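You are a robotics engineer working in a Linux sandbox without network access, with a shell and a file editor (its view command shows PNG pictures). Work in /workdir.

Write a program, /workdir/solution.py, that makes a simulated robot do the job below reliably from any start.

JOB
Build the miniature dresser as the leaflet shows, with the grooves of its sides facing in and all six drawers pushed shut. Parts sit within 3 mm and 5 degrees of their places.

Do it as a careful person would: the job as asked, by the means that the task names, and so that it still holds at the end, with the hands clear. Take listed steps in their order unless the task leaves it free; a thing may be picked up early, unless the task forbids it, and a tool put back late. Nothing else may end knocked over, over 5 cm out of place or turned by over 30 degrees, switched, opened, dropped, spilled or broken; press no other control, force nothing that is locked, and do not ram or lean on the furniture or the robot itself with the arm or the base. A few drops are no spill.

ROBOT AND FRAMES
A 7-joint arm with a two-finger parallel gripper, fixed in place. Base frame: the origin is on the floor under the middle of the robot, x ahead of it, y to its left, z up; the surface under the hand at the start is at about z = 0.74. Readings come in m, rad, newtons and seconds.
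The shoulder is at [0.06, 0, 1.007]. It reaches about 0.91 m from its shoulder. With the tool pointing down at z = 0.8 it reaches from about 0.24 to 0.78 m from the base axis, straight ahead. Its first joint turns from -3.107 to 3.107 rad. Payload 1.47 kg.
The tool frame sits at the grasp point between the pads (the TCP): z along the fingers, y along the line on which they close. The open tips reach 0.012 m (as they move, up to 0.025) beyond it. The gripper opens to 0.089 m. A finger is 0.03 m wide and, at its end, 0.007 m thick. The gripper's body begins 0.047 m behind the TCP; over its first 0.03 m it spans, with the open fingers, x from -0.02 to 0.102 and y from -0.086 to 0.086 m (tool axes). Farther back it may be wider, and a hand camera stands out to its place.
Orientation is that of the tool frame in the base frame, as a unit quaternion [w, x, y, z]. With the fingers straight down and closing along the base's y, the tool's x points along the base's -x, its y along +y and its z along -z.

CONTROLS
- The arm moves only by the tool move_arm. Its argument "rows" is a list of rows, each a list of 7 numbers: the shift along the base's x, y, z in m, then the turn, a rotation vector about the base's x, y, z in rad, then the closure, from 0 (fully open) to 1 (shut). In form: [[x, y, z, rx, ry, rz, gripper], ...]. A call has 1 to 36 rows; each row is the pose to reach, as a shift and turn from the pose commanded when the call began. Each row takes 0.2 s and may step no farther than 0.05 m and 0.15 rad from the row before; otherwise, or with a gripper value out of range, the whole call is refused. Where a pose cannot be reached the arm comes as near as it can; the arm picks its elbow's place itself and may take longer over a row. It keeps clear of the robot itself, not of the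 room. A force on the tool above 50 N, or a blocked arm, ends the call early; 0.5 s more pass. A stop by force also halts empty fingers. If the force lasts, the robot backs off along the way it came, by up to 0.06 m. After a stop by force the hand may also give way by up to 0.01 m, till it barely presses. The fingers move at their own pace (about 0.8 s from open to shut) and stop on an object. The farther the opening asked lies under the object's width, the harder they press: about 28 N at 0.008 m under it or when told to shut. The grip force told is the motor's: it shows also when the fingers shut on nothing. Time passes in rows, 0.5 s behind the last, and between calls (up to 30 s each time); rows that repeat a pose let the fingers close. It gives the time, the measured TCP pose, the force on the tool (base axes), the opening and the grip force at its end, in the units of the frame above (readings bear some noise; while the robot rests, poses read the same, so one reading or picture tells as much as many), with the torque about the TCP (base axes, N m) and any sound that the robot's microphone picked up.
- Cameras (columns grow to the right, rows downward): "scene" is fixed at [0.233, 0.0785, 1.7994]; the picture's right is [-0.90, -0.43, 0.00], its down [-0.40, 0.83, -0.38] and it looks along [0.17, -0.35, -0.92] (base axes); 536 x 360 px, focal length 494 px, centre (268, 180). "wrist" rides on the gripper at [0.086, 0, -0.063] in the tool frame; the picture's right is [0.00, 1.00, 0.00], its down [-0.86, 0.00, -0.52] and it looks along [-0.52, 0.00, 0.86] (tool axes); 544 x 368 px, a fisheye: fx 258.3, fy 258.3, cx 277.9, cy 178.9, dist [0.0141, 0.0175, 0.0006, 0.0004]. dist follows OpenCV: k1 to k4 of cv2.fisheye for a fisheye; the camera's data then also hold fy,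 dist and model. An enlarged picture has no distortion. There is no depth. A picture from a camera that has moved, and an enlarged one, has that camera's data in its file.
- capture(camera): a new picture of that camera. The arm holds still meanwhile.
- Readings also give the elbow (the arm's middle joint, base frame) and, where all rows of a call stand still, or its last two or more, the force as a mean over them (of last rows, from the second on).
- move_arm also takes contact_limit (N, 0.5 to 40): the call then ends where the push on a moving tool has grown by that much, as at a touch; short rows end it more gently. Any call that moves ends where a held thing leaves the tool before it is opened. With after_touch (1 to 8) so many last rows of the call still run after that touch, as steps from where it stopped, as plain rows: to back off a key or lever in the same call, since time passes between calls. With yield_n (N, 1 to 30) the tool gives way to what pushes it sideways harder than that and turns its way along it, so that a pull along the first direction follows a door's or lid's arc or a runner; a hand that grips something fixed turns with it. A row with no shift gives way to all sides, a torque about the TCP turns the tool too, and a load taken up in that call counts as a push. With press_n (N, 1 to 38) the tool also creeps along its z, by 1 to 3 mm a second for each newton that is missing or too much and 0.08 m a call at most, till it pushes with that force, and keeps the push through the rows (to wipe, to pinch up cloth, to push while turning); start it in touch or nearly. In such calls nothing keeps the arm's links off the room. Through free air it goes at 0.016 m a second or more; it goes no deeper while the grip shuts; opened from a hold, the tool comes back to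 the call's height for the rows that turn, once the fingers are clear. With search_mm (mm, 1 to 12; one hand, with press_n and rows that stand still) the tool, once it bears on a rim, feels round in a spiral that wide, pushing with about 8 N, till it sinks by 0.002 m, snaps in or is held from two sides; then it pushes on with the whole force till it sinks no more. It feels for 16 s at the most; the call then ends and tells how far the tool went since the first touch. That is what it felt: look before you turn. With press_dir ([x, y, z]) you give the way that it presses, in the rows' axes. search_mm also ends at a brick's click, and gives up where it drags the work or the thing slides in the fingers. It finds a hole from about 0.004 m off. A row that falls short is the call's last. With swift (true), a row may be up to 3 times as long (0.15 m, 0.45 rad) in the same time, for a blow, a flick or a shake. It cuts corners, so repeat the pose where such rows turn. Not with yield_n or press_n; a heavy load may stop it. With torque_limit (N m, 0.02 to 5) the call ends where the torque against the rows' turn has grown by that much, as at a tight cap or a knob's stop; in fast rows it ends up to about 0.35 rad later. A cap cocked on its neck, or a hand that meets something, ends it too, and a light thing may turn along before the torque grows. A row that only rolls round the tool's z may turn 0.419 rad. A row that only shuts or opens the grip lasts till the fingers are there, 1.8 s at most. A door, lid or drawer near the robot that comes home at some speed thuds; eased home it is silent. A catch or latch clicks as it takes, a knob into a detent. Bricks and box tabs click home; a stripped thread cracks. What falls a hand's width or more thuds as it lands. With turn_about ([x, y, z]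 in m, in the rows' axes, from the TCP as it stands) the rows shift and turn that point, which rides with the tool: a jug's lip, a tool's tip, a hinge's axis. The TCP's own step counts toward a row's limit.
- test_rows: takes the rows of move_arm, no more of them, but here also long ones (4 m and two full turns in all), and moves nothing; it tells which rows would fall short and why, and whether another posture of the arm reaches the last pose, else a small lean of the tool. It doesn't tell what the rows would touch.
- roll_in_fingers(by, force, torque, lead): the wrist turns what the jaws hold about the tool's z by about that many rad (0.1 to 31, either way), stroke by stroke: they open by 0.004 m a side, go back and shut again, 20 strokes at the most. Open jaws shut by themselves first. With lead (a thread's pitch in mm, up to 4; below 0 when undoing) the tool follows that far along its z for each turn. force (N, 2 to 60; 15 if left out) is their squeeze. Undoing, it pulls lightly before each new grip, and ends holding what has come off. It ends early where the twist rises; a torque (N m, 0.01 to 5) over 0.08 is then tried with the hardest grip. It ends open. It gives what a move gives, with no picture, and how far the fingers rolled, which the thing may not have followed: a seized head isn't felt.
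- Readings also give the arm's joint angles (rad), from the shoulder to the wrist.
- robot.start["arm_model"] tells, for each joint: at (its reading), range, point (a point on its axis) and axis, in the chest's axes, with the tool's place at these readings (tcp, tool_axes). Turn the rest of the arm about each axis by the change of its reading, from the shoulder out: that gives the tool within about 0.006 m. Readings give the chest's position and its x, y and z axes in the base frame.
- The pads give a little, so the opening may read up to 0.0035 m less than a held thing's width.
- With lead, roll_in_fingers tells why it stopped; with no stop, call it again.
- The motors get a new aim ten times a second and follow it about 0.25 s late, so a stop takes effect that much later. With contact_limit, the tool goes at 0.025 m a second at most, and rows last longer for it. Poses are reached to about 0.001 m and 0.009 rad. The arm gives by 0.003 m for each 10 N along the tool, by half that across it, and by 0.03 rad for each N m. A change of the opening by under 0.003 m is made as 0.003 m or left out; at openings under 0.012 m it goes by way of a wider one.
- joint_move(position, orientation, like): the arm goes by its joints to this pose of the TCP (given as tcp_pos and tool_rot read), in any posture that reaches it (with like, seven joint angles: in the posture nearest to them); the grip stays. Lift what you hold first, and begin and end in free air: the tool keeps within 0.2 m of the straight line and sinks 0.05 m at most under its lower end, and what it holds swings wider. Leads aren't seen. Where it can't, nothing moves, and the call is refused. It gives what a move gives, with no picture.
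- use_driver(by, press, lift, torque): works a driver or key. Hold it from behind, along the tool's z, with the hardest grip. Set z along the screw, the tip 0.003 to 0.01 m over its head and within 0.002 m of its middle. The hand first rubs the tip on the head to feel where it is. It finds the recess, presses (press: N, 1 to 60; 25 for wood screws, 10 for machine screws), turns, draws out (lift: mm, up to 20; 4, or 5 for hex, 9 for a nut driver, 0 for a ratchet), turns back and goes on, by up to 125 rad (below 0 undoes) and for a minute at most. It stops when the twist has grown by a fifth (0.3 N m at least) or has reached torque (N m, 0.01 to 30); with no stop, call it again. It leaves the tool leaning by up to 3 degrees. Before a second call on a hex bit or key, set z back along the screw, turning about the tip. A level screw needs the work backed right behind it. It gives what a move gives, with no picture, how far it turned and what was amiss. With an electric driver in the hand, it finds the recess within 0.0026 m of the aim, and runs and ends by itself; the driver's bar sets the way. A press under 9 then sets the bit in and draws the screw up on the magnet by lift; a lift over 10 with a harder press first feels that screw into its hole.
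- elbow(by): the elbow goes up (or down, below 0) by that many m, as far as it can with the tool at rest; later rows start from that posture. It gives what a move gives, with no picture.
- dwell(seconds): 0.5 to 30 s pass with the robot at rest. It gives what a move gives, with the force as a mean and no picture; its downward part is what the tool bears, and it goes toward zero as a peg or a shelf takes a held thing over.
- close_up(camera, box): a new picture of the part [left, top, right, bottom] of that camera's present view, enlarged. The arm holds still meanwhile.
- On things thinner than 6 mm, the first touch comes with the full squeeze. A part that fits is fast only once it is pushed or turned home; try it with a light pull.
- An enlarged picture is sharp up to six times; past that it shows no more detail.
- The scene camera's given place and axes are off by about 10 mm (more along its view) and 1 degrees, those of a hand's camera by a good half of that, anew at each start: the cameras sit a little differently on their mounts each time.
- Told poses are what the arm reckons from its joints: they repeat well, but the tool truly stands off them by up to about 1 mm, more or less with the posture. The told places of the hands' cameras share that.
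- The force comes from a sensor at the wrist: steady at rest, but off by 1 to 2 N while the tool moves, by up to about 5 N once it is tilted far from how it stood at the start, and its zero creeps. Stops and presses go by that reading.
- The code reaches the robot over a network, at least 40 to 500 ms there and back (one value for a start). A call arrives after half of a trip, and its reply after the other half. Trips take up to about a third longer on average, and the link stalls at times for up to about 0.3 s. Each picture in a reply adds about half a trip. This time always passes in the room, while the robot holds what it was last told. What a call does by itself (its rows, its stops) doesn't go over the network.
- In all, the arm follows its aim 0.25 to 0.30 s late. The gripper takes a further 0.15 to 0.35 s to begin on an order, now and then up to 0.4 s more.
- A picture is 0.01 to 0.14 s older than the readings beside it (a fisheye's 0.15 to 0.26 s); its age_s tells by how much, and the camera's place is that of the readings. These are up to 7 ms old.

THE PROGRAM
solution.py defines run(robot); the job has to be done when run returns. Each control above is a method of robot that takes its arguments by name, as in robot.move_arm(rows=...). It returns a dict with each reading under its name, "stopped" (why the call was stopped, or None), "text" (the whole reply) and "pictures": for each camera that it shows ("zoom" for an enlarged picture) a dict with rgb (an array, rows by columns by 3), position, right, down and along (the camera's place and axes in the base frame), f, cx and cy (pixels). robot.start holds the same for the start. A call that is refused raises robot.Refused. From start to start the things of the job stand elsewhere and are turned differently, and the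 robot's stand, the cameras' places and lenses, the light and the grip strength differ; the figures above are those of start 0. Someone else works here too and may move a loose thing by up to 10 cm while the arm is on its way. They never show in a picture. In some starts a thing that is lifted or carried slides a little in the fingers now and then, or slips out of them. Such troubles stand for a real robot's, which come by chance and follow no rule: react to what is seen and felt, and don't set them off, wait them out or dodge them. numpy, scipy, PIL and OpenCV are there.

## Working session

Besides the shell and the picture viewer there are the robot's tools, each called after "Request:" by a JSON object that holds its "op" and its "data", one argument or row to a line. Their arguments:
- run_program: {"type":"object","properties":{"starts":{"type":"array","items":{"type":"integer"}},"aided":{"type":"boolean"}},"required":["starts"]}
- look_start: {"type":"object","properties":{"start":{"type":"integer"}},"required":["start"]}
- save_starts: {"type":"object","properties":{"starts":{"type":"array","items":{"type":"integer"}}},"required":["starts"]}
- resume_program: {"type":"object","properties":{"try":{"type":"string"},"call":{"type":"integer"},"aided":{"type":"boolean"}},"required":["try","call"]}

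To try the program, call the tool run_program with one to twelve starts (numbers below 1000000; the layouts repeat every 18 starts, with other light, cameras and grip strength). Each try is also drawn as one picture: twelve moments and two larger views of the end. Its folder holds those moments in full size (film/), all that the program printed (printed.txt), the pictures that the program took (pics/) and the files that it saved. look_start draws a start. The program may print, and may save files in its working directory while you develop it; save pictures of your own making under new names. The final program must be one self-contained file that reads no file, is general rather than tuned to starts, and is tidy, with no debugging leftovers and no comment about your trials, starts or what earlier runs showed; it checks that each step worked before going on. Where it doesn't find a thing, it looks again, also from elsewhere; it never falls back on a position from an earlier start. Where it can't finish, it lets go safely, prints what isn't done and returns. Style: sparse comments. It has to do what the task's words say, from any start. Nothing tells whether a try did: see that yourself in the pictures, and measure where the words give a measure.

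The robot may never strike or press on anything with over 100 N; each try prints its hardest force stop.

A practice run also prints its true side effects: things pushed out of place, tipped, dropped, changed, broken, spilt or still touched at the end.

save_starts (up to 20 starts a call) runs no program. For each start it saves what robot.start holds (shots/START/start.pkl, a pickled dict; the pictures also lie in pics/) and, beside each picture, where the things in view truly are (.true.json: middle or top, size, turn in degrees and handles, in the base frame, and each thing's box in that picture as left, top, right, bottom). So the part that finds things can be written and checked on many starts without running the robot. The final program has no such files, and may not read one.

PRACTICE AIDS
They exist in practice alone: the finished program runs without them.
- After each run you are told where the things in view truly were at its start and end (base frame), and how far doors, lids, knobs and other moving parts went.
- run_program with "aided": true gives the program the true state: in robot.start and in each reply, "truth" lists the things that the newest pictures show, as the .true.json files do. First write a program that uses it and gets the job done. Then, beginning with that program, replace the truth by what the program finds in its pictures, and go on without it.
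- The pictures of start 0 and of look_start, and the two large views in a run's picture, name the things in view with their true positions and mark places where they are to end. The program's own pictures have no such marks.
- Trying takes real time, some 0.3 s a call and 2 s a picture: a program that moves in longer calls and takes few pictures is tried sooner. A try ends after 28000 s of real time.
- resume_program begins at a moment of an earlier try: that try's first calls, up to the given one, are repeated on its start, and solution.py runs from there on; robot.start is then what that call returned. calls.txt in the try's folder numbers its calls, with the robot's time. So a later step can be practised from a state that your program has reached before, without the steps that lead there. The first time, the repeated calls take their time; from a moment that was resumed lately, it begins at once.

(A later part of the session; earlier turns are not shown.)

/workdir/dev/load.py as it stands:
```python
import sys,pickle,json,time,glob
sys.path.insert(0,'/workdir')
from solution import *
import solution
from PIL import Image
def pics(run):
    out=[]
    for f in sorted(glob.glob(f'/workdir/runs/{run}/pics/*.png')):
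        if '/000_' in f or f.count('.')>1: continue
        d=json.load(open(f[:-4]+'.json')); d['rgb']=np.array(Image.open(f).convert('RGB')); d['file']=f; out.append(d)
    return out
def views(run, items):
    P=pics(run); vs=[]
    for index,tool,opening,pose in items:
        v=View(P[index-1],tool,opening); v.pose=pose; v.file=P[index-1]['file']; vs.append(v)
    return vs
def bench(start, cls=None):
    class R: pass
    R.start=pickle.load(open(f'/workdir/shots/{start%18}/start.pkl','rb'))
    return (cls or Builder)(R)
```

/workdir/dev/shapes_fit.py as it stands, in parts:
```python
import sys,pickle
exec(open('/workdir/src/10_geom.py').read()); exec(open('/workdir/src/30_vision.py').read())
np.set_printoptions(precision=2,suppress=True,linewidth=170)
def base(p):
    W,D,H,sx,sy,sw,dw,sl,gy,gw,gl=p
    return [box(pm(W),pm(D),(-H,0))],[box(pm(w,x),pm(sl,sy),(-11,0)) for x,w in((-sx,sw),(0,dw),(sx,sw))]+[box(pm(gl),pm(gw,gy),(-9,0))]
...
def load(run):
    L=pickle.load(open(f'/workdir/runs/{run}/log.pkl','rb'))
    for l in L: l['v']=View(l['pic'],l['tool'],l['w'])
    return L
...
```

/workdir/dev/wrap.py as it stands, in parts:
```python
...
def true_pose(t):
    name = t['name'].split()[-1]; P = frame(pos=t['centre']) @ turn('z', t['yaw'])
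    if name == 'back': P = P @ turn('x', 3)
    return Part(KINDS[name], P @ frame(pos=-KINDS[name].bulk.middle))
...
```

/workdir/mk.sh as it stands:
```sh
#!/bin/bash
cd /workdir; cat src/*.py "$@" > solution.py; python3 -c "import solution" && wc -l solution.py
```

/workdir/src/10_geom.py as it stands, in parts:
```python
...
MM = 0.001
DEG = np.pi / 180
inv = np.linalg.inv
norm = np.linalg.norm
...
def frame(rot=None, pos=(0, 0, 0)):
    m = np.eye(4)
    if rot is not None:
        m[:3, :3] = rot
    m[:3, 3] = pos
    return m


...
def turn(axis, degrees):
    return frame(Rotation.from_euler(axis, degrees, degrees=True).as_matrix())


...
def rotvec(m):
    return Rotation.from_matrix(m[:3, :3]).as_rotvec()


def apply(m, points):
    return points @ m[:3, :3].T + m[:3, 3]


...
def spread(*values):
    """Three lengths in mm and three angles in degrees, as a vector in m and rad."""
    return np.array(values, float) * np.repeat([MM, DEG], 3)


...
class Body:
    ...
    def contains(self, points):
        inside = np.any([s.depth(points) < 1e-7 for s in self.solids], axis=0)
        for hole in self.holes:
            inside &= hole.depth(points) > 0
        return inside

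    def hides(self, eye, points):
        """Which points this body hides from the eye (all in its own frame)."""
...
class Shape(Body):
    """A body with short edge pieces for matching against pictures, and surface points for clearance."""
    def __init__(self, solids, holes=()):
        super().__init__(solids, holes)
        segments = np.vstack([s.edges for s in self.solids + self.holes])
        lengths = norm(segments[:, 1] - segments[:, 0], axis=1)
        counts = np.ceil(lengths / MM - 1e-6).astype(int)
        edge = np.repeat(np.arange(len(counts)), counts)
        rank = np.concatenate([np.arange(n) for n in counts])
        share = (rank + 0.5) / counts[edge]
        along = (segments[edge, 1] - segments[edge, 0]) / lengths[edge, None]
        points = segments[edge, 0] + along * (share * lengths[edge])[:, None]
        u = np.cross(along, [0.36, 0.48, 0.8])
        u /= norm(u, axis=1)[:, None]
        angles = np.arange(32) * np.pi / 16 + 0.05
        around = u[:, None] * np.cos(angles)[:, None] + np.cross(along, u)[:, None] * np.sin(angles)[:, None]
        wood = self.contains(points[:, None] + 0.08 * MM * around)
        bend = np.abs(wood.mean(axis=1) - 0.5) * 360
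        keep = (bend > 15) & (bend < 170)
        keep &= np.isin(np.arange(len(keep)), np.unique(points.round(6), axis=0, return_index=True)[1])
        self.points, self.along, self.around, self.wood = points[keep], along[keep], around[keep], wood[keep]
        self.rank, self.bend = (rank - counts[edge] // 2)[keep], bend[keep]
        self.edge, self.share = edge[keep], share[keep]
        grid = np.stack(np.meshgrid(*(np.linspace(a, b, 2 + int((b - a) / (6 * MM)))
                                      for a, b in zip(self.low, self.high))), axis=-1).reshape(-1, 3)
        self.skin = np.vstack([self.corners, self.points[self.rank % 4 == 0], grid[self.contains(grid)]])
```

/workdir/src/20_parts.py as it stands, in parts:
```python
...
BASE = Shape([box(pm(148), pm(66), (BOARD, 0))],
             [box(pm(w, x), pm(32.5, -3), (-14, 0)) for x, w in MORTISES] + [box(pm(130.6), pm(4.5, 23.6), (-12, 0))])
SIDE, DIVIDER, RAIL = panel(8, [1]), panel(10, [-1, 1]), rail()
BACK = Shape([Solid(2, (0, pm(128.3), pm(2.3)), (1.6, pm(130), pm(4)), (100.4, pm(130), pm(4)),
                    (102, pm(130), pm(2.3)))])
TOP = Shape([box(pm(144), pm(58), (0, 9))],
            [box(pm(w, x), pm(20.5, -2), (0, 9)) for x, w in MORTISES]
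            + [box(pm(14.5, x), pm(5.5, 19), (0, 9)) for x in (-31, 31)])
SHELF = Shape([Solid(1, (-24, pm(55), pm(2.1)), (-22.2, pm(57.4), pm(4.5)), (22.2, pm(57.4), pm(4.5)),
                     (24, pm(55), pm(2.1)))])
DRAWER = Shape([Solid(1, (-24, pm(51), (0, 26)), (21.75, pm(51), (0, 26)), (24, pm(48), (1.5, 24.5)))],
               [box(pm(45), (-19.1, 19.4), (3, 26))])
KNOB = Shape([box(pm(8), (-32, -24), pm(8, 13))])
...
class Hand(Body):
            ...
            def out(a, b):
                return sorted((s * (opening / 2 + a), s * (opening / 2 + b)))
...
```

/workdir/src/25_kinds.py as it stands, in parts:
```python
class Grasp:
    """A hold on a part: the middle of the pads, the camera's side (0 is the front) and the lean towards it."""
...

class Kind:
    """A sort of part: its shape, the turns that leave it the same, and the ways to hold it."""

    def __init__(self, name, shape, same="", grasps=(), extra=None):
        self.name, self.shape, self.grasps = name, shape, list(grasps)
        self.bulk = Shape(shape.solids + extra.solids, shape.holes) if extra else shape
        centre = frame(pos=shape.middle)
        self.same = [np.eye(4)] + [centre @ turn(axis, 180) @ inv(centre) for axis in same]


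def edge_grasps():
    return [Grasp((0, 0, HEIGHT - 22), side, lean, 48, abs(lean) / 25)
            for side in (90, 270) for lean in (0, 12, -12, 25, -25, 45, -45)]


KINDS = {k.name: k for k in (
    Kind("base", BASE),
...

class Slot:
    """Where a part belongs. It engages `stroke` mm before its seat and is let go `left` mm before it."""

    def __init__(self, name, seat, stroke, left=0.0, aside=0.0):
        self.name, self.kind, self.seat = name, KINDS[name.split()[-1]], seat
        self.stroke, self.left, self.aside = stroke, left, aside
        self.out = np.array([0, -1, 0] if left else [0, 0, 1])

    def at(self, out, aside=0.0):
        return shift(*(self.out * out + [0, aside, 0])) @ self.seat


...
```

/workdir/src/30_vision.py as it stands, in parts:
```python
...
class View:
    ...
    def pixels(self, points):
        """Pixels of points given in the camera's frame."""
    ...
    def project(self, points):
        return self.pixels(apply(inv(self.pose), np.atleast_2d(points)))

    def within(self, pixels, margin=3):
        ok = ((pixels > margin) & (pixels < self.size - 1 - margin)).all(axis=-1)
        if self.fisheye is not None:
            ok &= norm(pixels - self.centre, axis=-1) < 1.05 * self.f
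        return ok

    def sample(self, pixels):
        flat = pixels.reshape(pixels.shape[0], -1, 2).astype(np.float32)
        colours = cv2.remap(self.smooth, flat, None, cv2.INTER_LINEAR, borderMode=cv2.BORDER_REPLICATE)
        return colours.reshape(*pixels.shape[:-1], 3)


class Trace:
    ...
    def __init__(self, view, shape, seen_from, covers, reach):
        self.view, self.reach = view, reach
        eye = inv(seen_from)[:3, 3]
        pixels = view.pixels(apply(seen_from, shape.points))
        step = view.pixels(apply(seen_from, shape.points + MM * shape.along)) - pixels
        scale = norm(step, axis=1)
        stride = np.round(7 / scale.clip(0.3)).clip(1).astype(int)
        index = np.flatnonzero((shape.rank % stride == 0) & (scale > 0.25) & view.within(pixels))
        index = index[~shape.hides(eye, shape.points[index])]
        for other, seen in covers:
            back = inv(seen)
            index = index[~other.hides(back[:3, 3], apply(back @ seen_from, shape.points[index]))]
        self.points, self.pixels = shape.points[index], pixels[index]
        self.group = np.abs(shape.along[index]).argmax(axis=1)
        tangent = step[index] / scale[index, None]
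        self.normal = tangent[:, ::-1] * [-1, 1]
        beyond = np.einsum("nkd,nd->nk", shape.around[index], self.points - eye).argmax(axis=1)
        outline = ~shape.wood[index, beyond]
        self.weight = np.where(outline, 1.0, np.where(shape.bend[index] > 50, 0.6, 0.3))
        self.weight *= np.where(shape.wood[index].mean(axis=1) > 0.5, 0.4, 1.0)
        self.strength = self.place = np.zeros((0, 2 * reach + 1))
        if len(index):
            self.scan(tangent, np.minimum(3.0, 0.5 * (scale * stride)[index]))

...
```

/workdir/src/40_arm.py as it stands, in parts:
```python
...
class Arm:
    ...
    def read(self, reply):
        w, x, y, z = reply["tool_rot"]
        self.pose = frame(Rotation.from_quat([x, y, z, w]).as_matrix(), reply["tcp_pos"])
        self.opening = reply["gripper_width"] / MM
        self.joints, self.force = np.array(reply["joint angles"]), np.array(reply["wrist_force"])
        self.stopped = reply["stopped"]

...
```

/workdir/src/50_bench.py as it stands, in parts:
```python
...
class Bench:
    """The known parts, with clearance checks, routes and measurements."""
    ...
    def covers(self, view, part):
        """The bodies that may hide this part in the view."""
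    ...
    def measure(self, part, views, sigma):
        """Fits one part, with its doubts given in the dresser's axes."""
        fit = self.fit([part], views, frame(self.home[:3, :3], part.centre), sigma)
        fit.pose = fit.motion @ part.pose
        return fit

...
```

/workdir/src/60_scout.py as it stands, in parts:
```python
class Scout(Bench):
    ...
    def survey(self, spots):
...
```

```bash
cd /workdir && python3 - <<'EOF'
s=open('src/10_geom.py').read()
s=s.replace("        self.edge, self.share = edge[keep], share[keep]\n","")
s=s.replace("""        self.skin = np.vstack([self.corners, self.points[self.rank % 4 == 0], grid[self.contains(grid)]])
""","""        self.skin = np.vstack([self.corners, self.points[self.rank % 4 == 0], grid[self.contains(grid)]])
        core = np.random.default_rng(0).uniform(self.low + 1.5 * MM, self.high - 1.5 * MM, (400, 3))
        self.core = core[self.contains(core)][:120]
""")
open('src/10_geom.py','w').write(s)

s=open('src/25_kinds.py').read()
old=s[s.index("class Kind:"):s.index("def edge_grasps")]
new='''class Kind:
    """A sort of part: its shape, wood and number, the turns that leave it the same, how it rests and is held."""

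    def __init__(self, name, shape, wood, count=0, same="", rests=(), grasps=(), extra=None):
        self.name, self.shape, self.wood, self.count = name, shape, np.array(wood), count
        self.rests, self.grasps = rests, list(grasps)
        self.bulk = Shape(shape.solids + extra.solids, shape.holes) if extra else shape
        self.same = [np.eye(4)] + [self.turned(axis, 180) for axis in same]

    def turned(self, axis, degrees):
        centre = frame(pos=self.shape.middle)
        return centre @ turn(axis, degrees) @ inv(centre)


'''
s=s.replace(old,new)
old=s[s.index("KINDS = {"):s.index("class Slot:")]
new='''# Hues as log(R/G) and log(G/B) less the board's, each with its spread.
RED, DARK, PALE = ((0.42, 0.12), (0.12, 0.16)), ((0.08, -0.08), (0.07, 0.05)), ((0.06, 0.12), (0.09, 0.09))
UPRIGHT, FACE_DOWN, SIDE_DOWN = np.eye(4), turn("x", 90), turn("y", 90)

KINDS = {k.name: k for k in (
    Kind("base", BASE, DARK),
    Kind("side", SIDE, RED, 2, "", [(UPRIGHT, 0), (SIDE_DOWN, 0)], edge_grasps()),
    Kind("divider", DIVIDER, RED, 1, "z", [(UPRIGHT, 0), (SIDE_DOWN, 0)], edge_grasps()),
    Kind("back", BACK, PALE, 1, "xyz", [(turn("x", 3), 0), (FACE_DOWN, 0)],
         [Grasp((x, 0, 87), side, lean, 4, abs(lean) / 25 + (x * (180 - side) < 0) / 2)
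          for x in (-31, 31) for side in (90, 270) for lean in (0, 12, -12, 22, -22)]),
    Kind("top", TOP, DARK, 1, "", [(UPRIGHT, 9), (UPRIGHT, 0)],
         [Grasp((0, 0, 8), side, lean, 58, abs(lean) / 15) for side in (90, 270) for lean in (0, 10, -10)]),
    Kind("shelf", SHELF, PALE, 4, "xyz", [(UPRIGHT, 9), (UPRIGHT, 0)],
         [Grasp((0, -25, 5.3), 0, lean, 57.4, abs(lean - 10) / 10) for lean in (10, 6, 14)]),
    Kind("drawer", DRAWER, PALE, 6, "", [(UPRIGHT, 0), (UPRIGHT, -9), (turn("x", 180), 0), (SIDE_DOWN, 0)],
         [Grasp((0, -21, z), 0, lean, 51, abs(lean - 15) / 15)
          for lean, z in ((15, 18), (8, 17), (25, 19.5), (35, 20.5))], KNOB),
    Kind("rail", RAIL, RED, 1, "z", [(UPRIGHT, 0), (FACE_DOWN, 0)],
         [Grasp((0, 0, 15), side, lean, 5, abs(lean) / 20) for side in (90, 270) for lean in (0, 12, -12)]))}


'''
s=s.replace(old,new)
open('src/25_kinds.py','w').write(s)
EOF
cat > tmp/det3.py <<'EOF'
import sys; sys.path.insert(0,'/workdir/dev')
from load import *
Bench.fit=solution._fit
def colours(self, part, points, views):
    found=[np.zeros((0,3))]
    for view in views:
        seen=apply(inv(view.pose),points); pixels=view.pixels(seen); ok=view.within(pixels)
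        for body,pose in self.covers(view,part):
            back=inv(pose); ok&=~body.hides(back[:3,3],apply(back,seen))
        if ok.any(): found.append(view.sample(pixels[ok,None])[:,0])
    return np.log(np.vstack(found)+4)
for s in map(int,sys.argv[1:]):
    run=f'013_start{s}'; S=pickle.load(open(f'/workdir/runs/{run}/survey.pkl','rb')); vs=views(run,S['views'])
    truth=[true_pose(t) for t in S['truth']]; b=bench(s); b.base.pose=S['home']; b.parts=truth
    print('==',s)
    for p in truth:
        seeing=[v for v in vs if v.within(v.project(p.corners)).mean()>0.5]
        if p.kind.name in('side','divider'):
            k0,p0=p.kind,p.pose; out=[]
            for k,a in ((KINDS['side'],0),(KINDS['side'],180),(KINDS['divider'],0)):
                p.kind,p.pose=k,p0@turn('z',a); f=b.measure(p,seeing,(1.5,1.5,1,1.5,1.5,2)); out.append(f'{f.support:.2f} {f.evidence:.0f}')
            p.kind,p.pose=k0,p0; print(k0.name,len(seeing),' | '.join(out))
        if p.kind.name=='drawer':
            p0=p.pose; f=b.measure(p,seeing,(2,2,3,9,9,3)); out=[]; p1=f.pose
            for a in (0,90,180,270):
                p.pose=p1@turn('z',a); g=b.measure(p,seeing,(1,1,1,1.5,1.5,1.5)); 
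                tot=[]
                for v in seeing:
                    pts=np.array([[x,-29.5,13] for x in (0,-9,9)])*MM
                    eye=apply(inv(g.pose),v.pose[:3,3])
                    if DRAWER.hides(eye,pts).any(): continue
                    c=colours(b,p,apply(g.pose,pts),[v])
                    if len(c)==3: l=c.mean(axis=1); tot.append(min(l[1],l[2])-l[0])
                out.append(f'{g.support:.2f} {g.evidence:.0f} {np.round(tot,1)}')
            p.pose=p0; print('drawer',f'{f.support:.2f} tilt {np.arccos(min(1,p1[2,2]))/DEG:.0f}',' | '.join(out))
EOF
./mk.sh dev/wrap.py; python3 tmp/det3.py 18 20 21 22 26 31 | sed 's/0\././g; s/  */ /g'
```

```text
1213 solution.py
== 18
side 2 .68 39 | .65 53 | .51 14
divider 4 .55 47 | .53 41 | .69 116
side 4 .73 107 | .55 48 | .41 6
drawer .85 tilt 0 .85 53 [ .5 -.1] | .49 11 [-.] | .72 40 [-.] | .44 5 [.]
drawer .76 tilt 15 .76 68 [-.2 .2] | .46 12 [-.1] | .62 43 [] | .48 14 [-. -.2]
drawer .84 tilt 1 .84 71 [.2] | .46 9 [-. .] | .78 59 [-. .] | .47 12 [-.]
drawer .89 tilt 0 .89 73 [.6 .6] | .48 12 [-.] | .83 62 [ . -.1] | .41 2 [.]
drawer .74 tilt 1 .74 99 [1. .4] | .44 13 [ .1 . . -. ] | .65 75 [ . .1 -. ] | .46 18 [-. .]
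drawer .80 tilt 0 .80 79 [ .2 -1. ] | .48 15 [ . -.1] | .74 65 [-. .1] | .51 22 [. .1]
== 20
side 2 .71 44 | .68 45 | .47 10
divider 4 .55 44 | .54 43 | .68 110
side 4 .69 100 | .55 51 | .38 -8
drawer .75 tilt 2 .75 61 [.2 1. ] | .45 8 [ . -.] | .69 54 [.] | .47 12 [-.1 -.1]
drawer .77 tilt 1 .77 83 [.9] | .46 12 [-. -.] | .63 49 [-.1 . ] | .43 7 [-. .]
drawer .78 tilt 13 .78 59 [.1 .8] | .46 9 [-. .] | .67 43 [-.] | .46 9 []
drawer .73 tilt 1 .73 100 [.2 1.1 .9 .1] | .42 6 [-.1 -. -.1] | .64 76 [-. -. -.] | .40 1 [-. . .]
drawer .78 tilt 13 .78 69 [ .7 -.3] | .44 8 [-.2 -.3] | .67 50 [-.] | .42 5 [.1]
drawer .79 tilt 1 .79 150 [ .1 -.2 .7] | .46 23 [-.1 .1 . ] | .71 117 [-.1 -. . ] | .45 18 [-.3 -.1 -.1]
== 21
side 2 .73 45 | .73 69 | .42 2
divider 4 .53 44 | .50 33 | .69 114
side 3 .68 81 | .64 56 | .47 24
drawer .83 tilt 1 .83 101 [ . -.1 -.8] | .45 12 [-.1 -. ] | .73 79 [-.1 .1] | .42 4 [ . -. -.]
drawer .79 tilt 0 .79 108 [ .9 -.2] | .44 11 [-.3 -.5] | .68 79 [-. -.] | .42 6 [ . -.1 -. -. ]
drawer .75 tilt 1 .75 81 [ .7 -.3 -.3] | .43 6 [-. .] | .67 63 [-. -.] | .46 13 [-. -. -.1]
drawer .73 tilt 14 .74 56 [-.7] | .44 7 [-.1 . ] | .66 42 [ .1 -.3] | .41 2 []
drawer .77 tilt 1 .77 124 [ .9 -.1 .4] | .45 17 [-.1 -. . . ] | .69 97 [-. -.] | .47 24 [ . -.]
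drawer .85 tilt 0 .85 78 [-.3 -2. ] | .47 12 [-.1 -.1] | .75 56 [-.] | .50 17 [-. .]
== 22
side 2 .76 53 | .79 85 | .65 62
divider 4 .51 37 | .57 52 | .69 119
side 4 .65 82 | .58 61 | .38 -8
drawer .78 tilt 0 .78 150 [.7 .6 .1 .2] | .41 6 [-.3 -.1] | .68 108 [-. .] | .40 1 [-.1 -. .1 -.1]
drawer .87 tilt 0 .87 82 [.1 .2] | .49 17 [-.3] | .82 76 [-. .] | .50 17 [-.1 . ]
drawer .84 tilt 0 .84 84 [.4 .3] | .44 9 [-.3] | .75 69 [-.1 -. ] | .43 6 [-.2 -.1]
drawer .81 tilt 1 .83 107 [ .8 -.6] | .47 18 [-. -.1] | .71 78 [ . -.1] | .47 18 [-. .1]
drawer .83 tilt 12 .83 80 [-.3] | .43 5 [-. .1] | .71 56 [-.3 . ] | .43 5 [-.2]
drawer .82 tilt 0 .82 148 [.2 1.1 1.1 .2] | .45 19 [. .] | .74 123 [. .] | .44 13 [ . -.1 . ]
== 26
side 2 .65 37 | .59 38 | .51 14
divider 4 .52 42 | .57 58 | .67 116
side 4 .69 113 | .58 69 | .45 22
drawer .79 tilt 0 .79 69 [.5 .2] | .52 22 [.] | .76 66 [-. -.] | .47 12 [-. -.]
drawer .74 tilt 0 .74 61 [.5 . ] | .45 10 [-.1 -. ] | .67 47 [-. .] | .44 7 [.]
drawer .84 tilt 0 .81 31 [-.4] | .50 8 [-.5] | .76 29 [-.] | .48 7 [-.5]
drawer .75 tilt 0 .75 119 [.4 . .7] | .43 9 [-.2 -. -. ] | .69 98 [-. -. -.2] | .42 8 [-. -.1 -.1]
drawer .77 tilt 1 .77 131 [ .8 -.5 -.5 -. ] | .44 14 [-. .] | .69 104 [ . -.1] | .42 7 [ . . -.]
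drawer .80 tilt 0 .80 129 [-.2 -. .5] | .44 13 [ . -.1 -. ] | .74 110 [ . -.1 -. ] | .47 23 [-.1 -. . -.1]
== 31
side 2 .72 49 | .71 65 | .60 49
divider 4 .46 19 | .54 47 | .61 89
side 4 .69 103 | .55 55 | .37 -15
drawer .79 tilt 1 .79 68 [-.] | .47 11 [ . -.] | .73 56 [-.1 -. ] | .48 14 [-. .]
drawer .80 tilt 0 .80 112 [.5 .9 .3] | .41 3 [ . . -.] | .72 91 [-.3 -.1] | .40 1 [-. . -.1]
drawer .81 tilt 0 .81 102 [-.1 -1.5] | .45 11 [-.1] | .72 78 [-. .] | .47 17 [-. -. .1]
drawer .73 tilt 4 .73 72 [.3 .7] | .43 7 [ . -.1] | .64 48 [-. -.] | .47 14 [ . -.]
drawer .76 tilt 1 .75 108 [ .9 1.1 -.1 .3] | .39 -2 [-.1 -. . -.1] | .66 81 [-.] | .42 7 [-.1 -. ]
drawer .75 tilt 1 .75 59 [.2 .4] | .44 7 [-.1 -.1] | .68 47 [-.3 . ] | .45 8 [-.1 .1]
```

```bash
cd /workdir && cat > tmp/det4.py <<'EOF'
import sys; sys.path.insert(0,'/workdir/dev')
from load import *
Bench.fit=solution._fit
s=22
run=f'013_start{s}'; S=pickle.load(open(f'/workdir/runs/{run}/survey.pkl','rb')); vs=views(run,S['views'])
truth=[true_pose(t) for t in S['truth']]; b=bench(s); b.base.pose=S['home']; b.parts=truth
tiles=[]
def tile(v,p,f=None,half=75):
    c=v.project(p.centre)[0]; M=np.array([[2.6,0,200-2.6*c[0]],[0,2.6,200-2.6*c[1]]])
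    im=cv2.warpAffine(v.rgb[...,::-1].copy(),M,(400,400),flags=cv2.INTER_CUBIC); im=(255*(im/255.)**0.7).astype(np.uint8)
    if f:
        k=0
        for (view,shape,seen,_),t in zip(f.sights,f.traces):
            if view is v:
                for q,vote in zip(view.pixels(apply(seen(f.d),t.points)),f.vote[k:]): cv2.circle(im,tuple(np.int32(M@[*q,1])),2,(0,255,0) if vote>.4 else (255,0,255),-1)
            k+=len(t.points)
    tiles.append(im)
p=truth[0]; print((inv(S['home'])@p.pose)[:3,3]/MM, rotvec(inv(S['home'])@p.pose)/DEG)
seeing=[v for v in vs if v.within(v.project(p.corners)).mean()>0.5]; p0=p.pose
for v in seeing[:2]:
    tile(v,p)
    for a in (0,180):
        p.pose=p0@turn('z',a); tile(v,p,b.measure(p,seeing,(1.5,1.5,1,1.5,1.5,2)))
    p.pose=p0
    d=[q for q in truth if q.kind.name=='drawer'][len(tiles)//4]
    tile(min(vs,key=lambda v:norm(v.project(d.centre)[0]-272)),d)
cv2.imwrite('tmp/m.jpg',np.vstack([np.hstack(tiles[:4]),np.hstack(tiles[4:8])]))
EOF
python3 tmp/det4.py
```

```text
[-150.84  -51.76   -7.94] [ 0.   -0.   -0.47]
```

View /workdir/tmp/m.jpg

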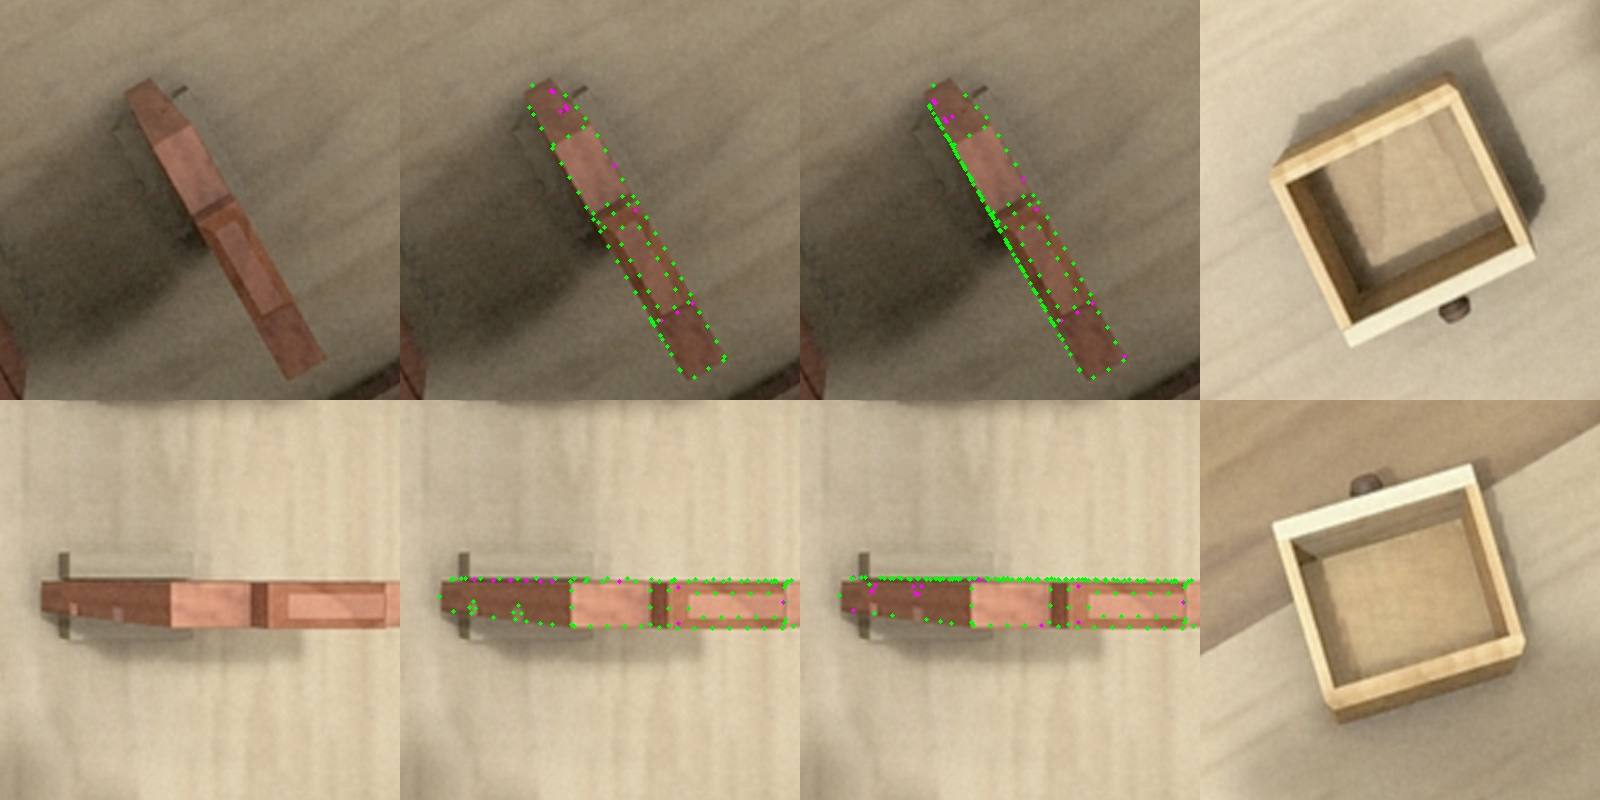

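```bash
cd /workdir && python3 - <<'EOF'
s=open('src/30_vision.py').read()
s=s.replace("""        self.strength = self.place = np.zeros((0, 2 * reach + 1))
""","""        apart = self.pixels[:, None] - self.pixels
        alike = ((np.abs((apart * self.normal).sum(axis=2)) < 1.5) & (np.abs(self.normal @ self.normal.T) > 0.97)
                 * (1 - norm(apart, axis=2) / 7).clip(0))
        self.weight /= (alike @ self.weight / self.weight).clip(1)
        self.strength = self.place = np.zeros((0, 2 * reach + 1))
""").replace("""        alike = ((np.abs((apart * self.normal).sum(axis=2)) < 1.5) & (np.abs(self.normal @ self.normal.T) > 0.97)
                 * (1 - norm(apart, axis=2) / 7).clip(0))
        self.weight /= (alike @ self.weight / self.weight).clip(1)
""","""        in_line = (np.abs((apart * self.normal).sum(axis=2)) < 1.5) & (np.abs(self.normal @ self.normal.T) > 0.97)
        self.weight /= (in_line * (1 - norm(apart, axis=2) / 7).clip(0)).sum(axis=1).clip(1)
""")
open('src/30_vision.py','w').write(s)
s=open('tmp/det3.py').read()
a=s.index("                tot=[]"); b=s.index("                out.append(f'{g.support")
s=s[:a]+"""                c=colours(b,p,apply(g.pose,KNOB.core),seeing); h=-np.diff(c,axis=1)-ref; tot=np.r_[np.median(h,axis=0),np.exp(-.5*(((h-DARK[0])/DARK[1])**2).sum(axis=1)).mean()] if len(c) else []
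"""+s[b:].replace("np.round(tot,1)","np.round(tot,2)").replace("{g.evidence:.0f} ","")
s=s.replace("    print('==',s)\n","    print('==',s); ref=np.median(-np.diff(colours(b,b.base,apply(b.home,(np.random.rand(500,3)*[800,300,0]+[-400,-215,-20])*MM),vs),axis=1),axis=0)\n").replace("(0,90,180,270)","(0,180)")
open('tmp/det3.py','w').write(s)
EOF
./mk.sh dev/wrap.py; python3 tmp/det3.py 18 20 22 26 | sed 's/0\././g; s/  */ /g'
```

```text
1216 solution.py
== 18
side 2 .68 32 | .60 20 | .53 15
divider 4 .55 45 | .53 37 | .68 106
side 4 .73 97 | .54 41 | .42 6
drawer .84 tilt 0 .84 [.13 .01 .31] | .70 [.08 .15 . ]
drawer .76 tilt 15 .76 [.16 .04 .21] | .62 [.2 .34 . ]
drawer .84 tilt 1 .84 [-.01 .01 .17] | .78 [.01 .02 .1 ]
drawer .89 tilt 0 .89 [.14 .03 .19] | .81 [.03 .02 .08]
drawer .72 tilt 1 .72 [ .08 -.02 .18] | .64 [.05 .07 .05]
drawer .79 tilt 0 .80 [ .12 -.01 .21] | .74 [.01 .01 .12]
== 20
side 2 .70 31 | .67 26 | .48 8
divider 4 .55 41 | .54 38 | .68 101
side 4 .68 90 | .54 43 | .39 -4
drawer .74 tilt 2 .75 [.13 .05 .17] | .70 [.07 .14 .04]
drawer .78 tilt 0 .77 [ .09 -.01 .25] | .58 [.11 .2 .05]
drawer .78 tilt 13 .77 [.15 .08 .13] | .67 [.15 .23 . ]
drawer .71 tilt 0 .72 [.13 .05 .16] | .63 [.04 .08 .03]
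drawer .78 tilt 13 .78 [.15 .08 .12] | .67 [.11 .21 . ]
drawer .78 tilt 0 .79 [ .09 -.01 .18] | .71 [.05 .1 .08]
== 22
side 2 .76 39 | .73 31 | .57 20
divider 4 .51 34 | .56 48 | .68 110
side 4 .60 62 | .57 55 | .39 -5
drawer .76 tilt 0 .76 [.11 .03 .1 ] | .67 [.02 .03 .08]
drawer .86 tilt 0 .86 [-.08 -.06 .19] | .80 [. . .14]
drawer .83 tilt 0 .83 [.12 . .3 ] | .74 [.09 .14 . ]
drawer .80 tilt 0 .81 [.12 .03 .18] | .68 [.11 .18 .03]
drawer .83 tilt 12 .83 [.03 .03 .08] | .71 [.05 .05 .19]
drawer .81 tilt 0 .81 [.13 .01 .11] | .74 [.06 .12 .05]
== 26
side 2 .64 27 | .58 17 | .51 11
divider 4 .52 37 | .56 51 | .67 101
side 4 .69 97 | .57 55 | .44 15
drawer .81 tilt 0 .79 [-.02 -.03 .18] | .76 [ . -.02 .26]
drawer .75 tilt 0 .75 [ .09 -.02 .45] | .67 [.09 .15 . ]
drawer .83 tilt 0 .82 [.08 .04 .25] | .79 [ .01 -.01 .19]
drawer .76 tilt 0 .76 [ .07 -.02 .26] | .69 [.04 .04 .1 ]
drawer .77 tilt 1 .77 [.12 .01 .18] | .69 [.04 .06 .1 ]
drawer .80 tilt 0 .80 [ .06 -. .29] | .74 [.02 .03 .1 ]
```

```bash
cd /workdir && grep -n -A7 "ended" runs/012_start3/printed.txt | cut -c1-230 | head -42; grep -h -v "^  \[\|fit\|planned\|mark" runs/012_start3/printed.txt | cut -c1-200 | sort | uniq -c | sort -rn | head -20
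```

```text
29:   ended [-0.71 -0.08  0.15] [ 0.6 -1.4  2.3] None
30-  [29] move_arm rows=1 lim=None t=174.5 p=[252.6 584.1 856. ] F=[ 0.6 -0.7 -0.3] w=12.0 q=[ 1.3   0.69  0.03  1.36 -0.22  1.21 -0.94] 
31-  [30] move_arm rows=8 lim=None t=176.8 p=[243.1 592.8 915.1] F=[ 0.3 -0.8  0.1] w=12.0 q=[ 1.34  0.67  0.01  1.23 -0.19  1.36 -0.96] 
32-  fit 7 @32 back: d=[-0.71  1.97 -0.51][-2.06  0.41  0.03] err=[1.14 0.1  0.86][0.12 0.48 0.09] sup=0.65 n=245 0.10s
33-== top
34-  mark 32
35-  [33] move_arm rows=8 lim=None t=180.8 p=[ 25.9 556.2 928.9] F=[ 0.3 -0.3  0.2] w=12.0 q=[ 1.47  0.33  0.19  1.74 -0.07  1.08 -0.67] 
36-   planned [ 1.63  0.32  0.    1.74  0.    1.08 -0.72] off 0.19
--
57:   ended [-0.04  0.2  -0.4 ] [-0.3 -0.7  1.8] None
58-  [55] move_arm rows=1 lim=None t=210.1 p=[259.1 543.2 876.6] F=[-0.2 -0.4  0.2] w=66.0 q=[ 1.19  0.44  0.04  1.72 -0.03  0.97 -1.11] 
59-  [56] move_arm rows=8 lim=None t=212.4 p=[258.5 542.7 936.8] F=[ 0.  -0.1 -0.1] w=66.0 q=[ 1.18  0.38  0.06  1.64 -0.03  1.12 -1.11] 
60-  fit 14 @58 top: d=[-0.52  0.87 -0.21][ 0.04  0.01 -0.11] err=[0.07 0.06 0.17][0.51 0.15 0.07] sup=0.89 n=329 0.12s
61-== lower left shelf
62-  mark 58
63-  [59] move_arm rows=14 lim=None t=217.8 p=[439.9 192.5 849. ] F=[ 0.4  0.2 -0.4] w=66.0 q=[ 0.85  0.15 -0.37  2.21  0.    0.96 -0.31] 
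64-   planned [ 0.49  0.14 -0.    2.2  -0.06  0.96 -0.26] off 0.37
--
88:   ended [  0.28 -17.35   0.35] [-1.  -0.9  0.6] None
89-  [84] move_arm rows=1 lim=None t=254.1 p=[205.8 531.8 815.8] F=[-0.5 -0.9  0.6] w=65.6 q=[ 1.3   0.39  0.02  2.05 -0.18  0.57 -2.45] 
90-  [85] move_arm rows=4 lim=None t=255.5 p=[185.9 513.  815.4] F=[-0.5 -0.3  0.2] w=65.6 q=[ 1.32  0.33  0.03  2.14 -0.2   0.54 -2.4 ] 
91-  [86] move_arm rows=1 lim=None t=257.2 p=[186.1 513.2 816. ] F=[-0.3 -0.2  0.2] w=21.6 q=[ 1.32  0.33  0.03  2.14 -0.2   0.54 -2.4 ] 
92-  [87] move_arm rows=2 lim=None t=258.3 p=[190.9 518.2 816.8] F=[-0.6 -0.3  0.1] w=21.6 q=[ 1.31  0.34  0.03  2.11 -0.19  0.55 -2.43] 
93-  [88] move_arm rows=13 lim=6.0 t=261.5 p=[206.3 533.1 816.6] F=[-0.4 -0.5  0.5] w=21.6 q=[ 1.29  0.39  0.04  2.04 -0.18  0.57 -2.46] 
94-   pushed [-0.38 -0.24 -0.51] [-0.4 -0.5  0.5] None
95-  [89] move_arm rows=4 lim=None t=263.0 p=[188.2 515.9 845.9] F=[-0.3 -0.5  0.4] w=21.6 q=[ 1.3   0.27  0.06  2.11 -0.18  0.62 -2.43] 
--
123:   ended [ -0.29 -17.47   0.51] [-0.6 -0.4  0.5] None
124-  [116] move_arm rows=1 lim=None t=307.4 p=[248.8 488.2 815.9] F=[-0.5 -0.5  0.5] w=65.6 q=[ 1.19  0.31  0.03  2.17 -0.18  0.51 -2.56] 
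125-  [117] move_arm rows=4 lim=None t=308.9 p=[229.4 469.1 815.6] F=[-0.5 -0.4 -0.1] w=65.6 q=[ 1.2   0.24  0.04  2.27 -0.2   0.48 -2.52] 
126-  [118] move_arm rows=1 lim=None t=310.9 p=[229.6 469.1 815.4] F=[-0.3 -0.4  0. ] w=22.4 q=[ 1.2   0.24  0.04  2.27 -0.2   0.48 -2.52] 
127-  [119] move_arm rows=2 lim=None t=312.0 p=[233.6 474.6 816.5] F=[-0.7 -0.6  0.3] w=22.4 q=[ 1.19  0.26  0.04  2.25 -0.18  0.48 -2.54] 
128-  [120] move_arm rows=12 lim=6.0 t=315.1 p=[249.6 489.7 816.4] F=[-0.4 -0.7  0.1] w=22.4 q=[ 1.17  0.31  0.04  2.17 -0.17  0.51 -2.57] 
129-   pushed [-0.48  0.09 -0.03] [-0.4 -0.7  0.1] None
130-  [121] move_arm rows=4 lim=None t=316.5 p=[231.5 471.5 845.6] F=[-0.3 -0.6  0.6] w=22.4 q=[ 1.18  0.18  0.07  2.24 -0.16  0.56 -2.56] 
--
159:   ended [  0.08 -17.26   0.23] [-0.7 -0.5  0.1] None
160-  [149] move_arm rows=1 lim=None t=360.7 p=[205.5 532.3 847.1] F=[-0.7 -0.3  0. ] w=65.6 q=[ 1.29  0.33  0.04  2.02 -0.17  0.65 -2.46] 
161-  [150] move_arm rows=4 lim=None t=362.2 p=[186.  513.4 846.7] F=[-0.8 -0.4  0.4] w=65.6 q=[ 1.31  0.27  0.05  2.12 -0.19  0.62 -2.42] 
162-  [151] move_arm rows=1 lim=None t=363.6 p=[186.2 513.6 846.9] F=[-0.8 -0.3  0.4] w=21.6 q=[ 1.31  0.27  0.05  2.12 -0.19  0.62 -2.42] 
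163-  [152] move_arm rows=2 lim=None t=364.7 p=[190.3 518.8 847.5] F=[-0.5 -0.3  0.3] w=21.6 q=[ 1.3   0.28  0.05  2.09 -0.19  0.63 -2.43] 
164-  [153] move_arm rows=13 lim=6.0 t=367.9 p=[206.1 534.1 848.6] F=[-0.9 -0.3  0. ] w=21.6 q=[ 1.28  0.33  0.05  2.02 -0.18  0.65 -2.46] 
      1 Traceback (most recent call last):
      1 == upper right shelf
      1 == upper left shelf
      1 == upper left drawer
      1 == top
      1 == middle right drawer
      1 == middle left drawer
      1 == lower right shelf
      1 == lower left shelf
      1 == bottom right drawer
      1 == bottom left drawer
      1 == back
      1 <run_path>.Trouble: the drawer isn't where it was
      1   File "solution.py", line 948, in build
      1   File "solution.py", line 868, in take
      1   File "solution.py", line 860, in sight
      1   File "solution.py", line 1038, in run
      1    pushed [-1.24 -0.61  0.03] [-1.1 -0.6  0.9] None
      1    pushed [-0.85  0.34 -0.6 ] [-0.9 -0.3  0. ] None
      1    pushed [-0.7   0.49  0.33] [-1.1 -0.4  0.7] None
```

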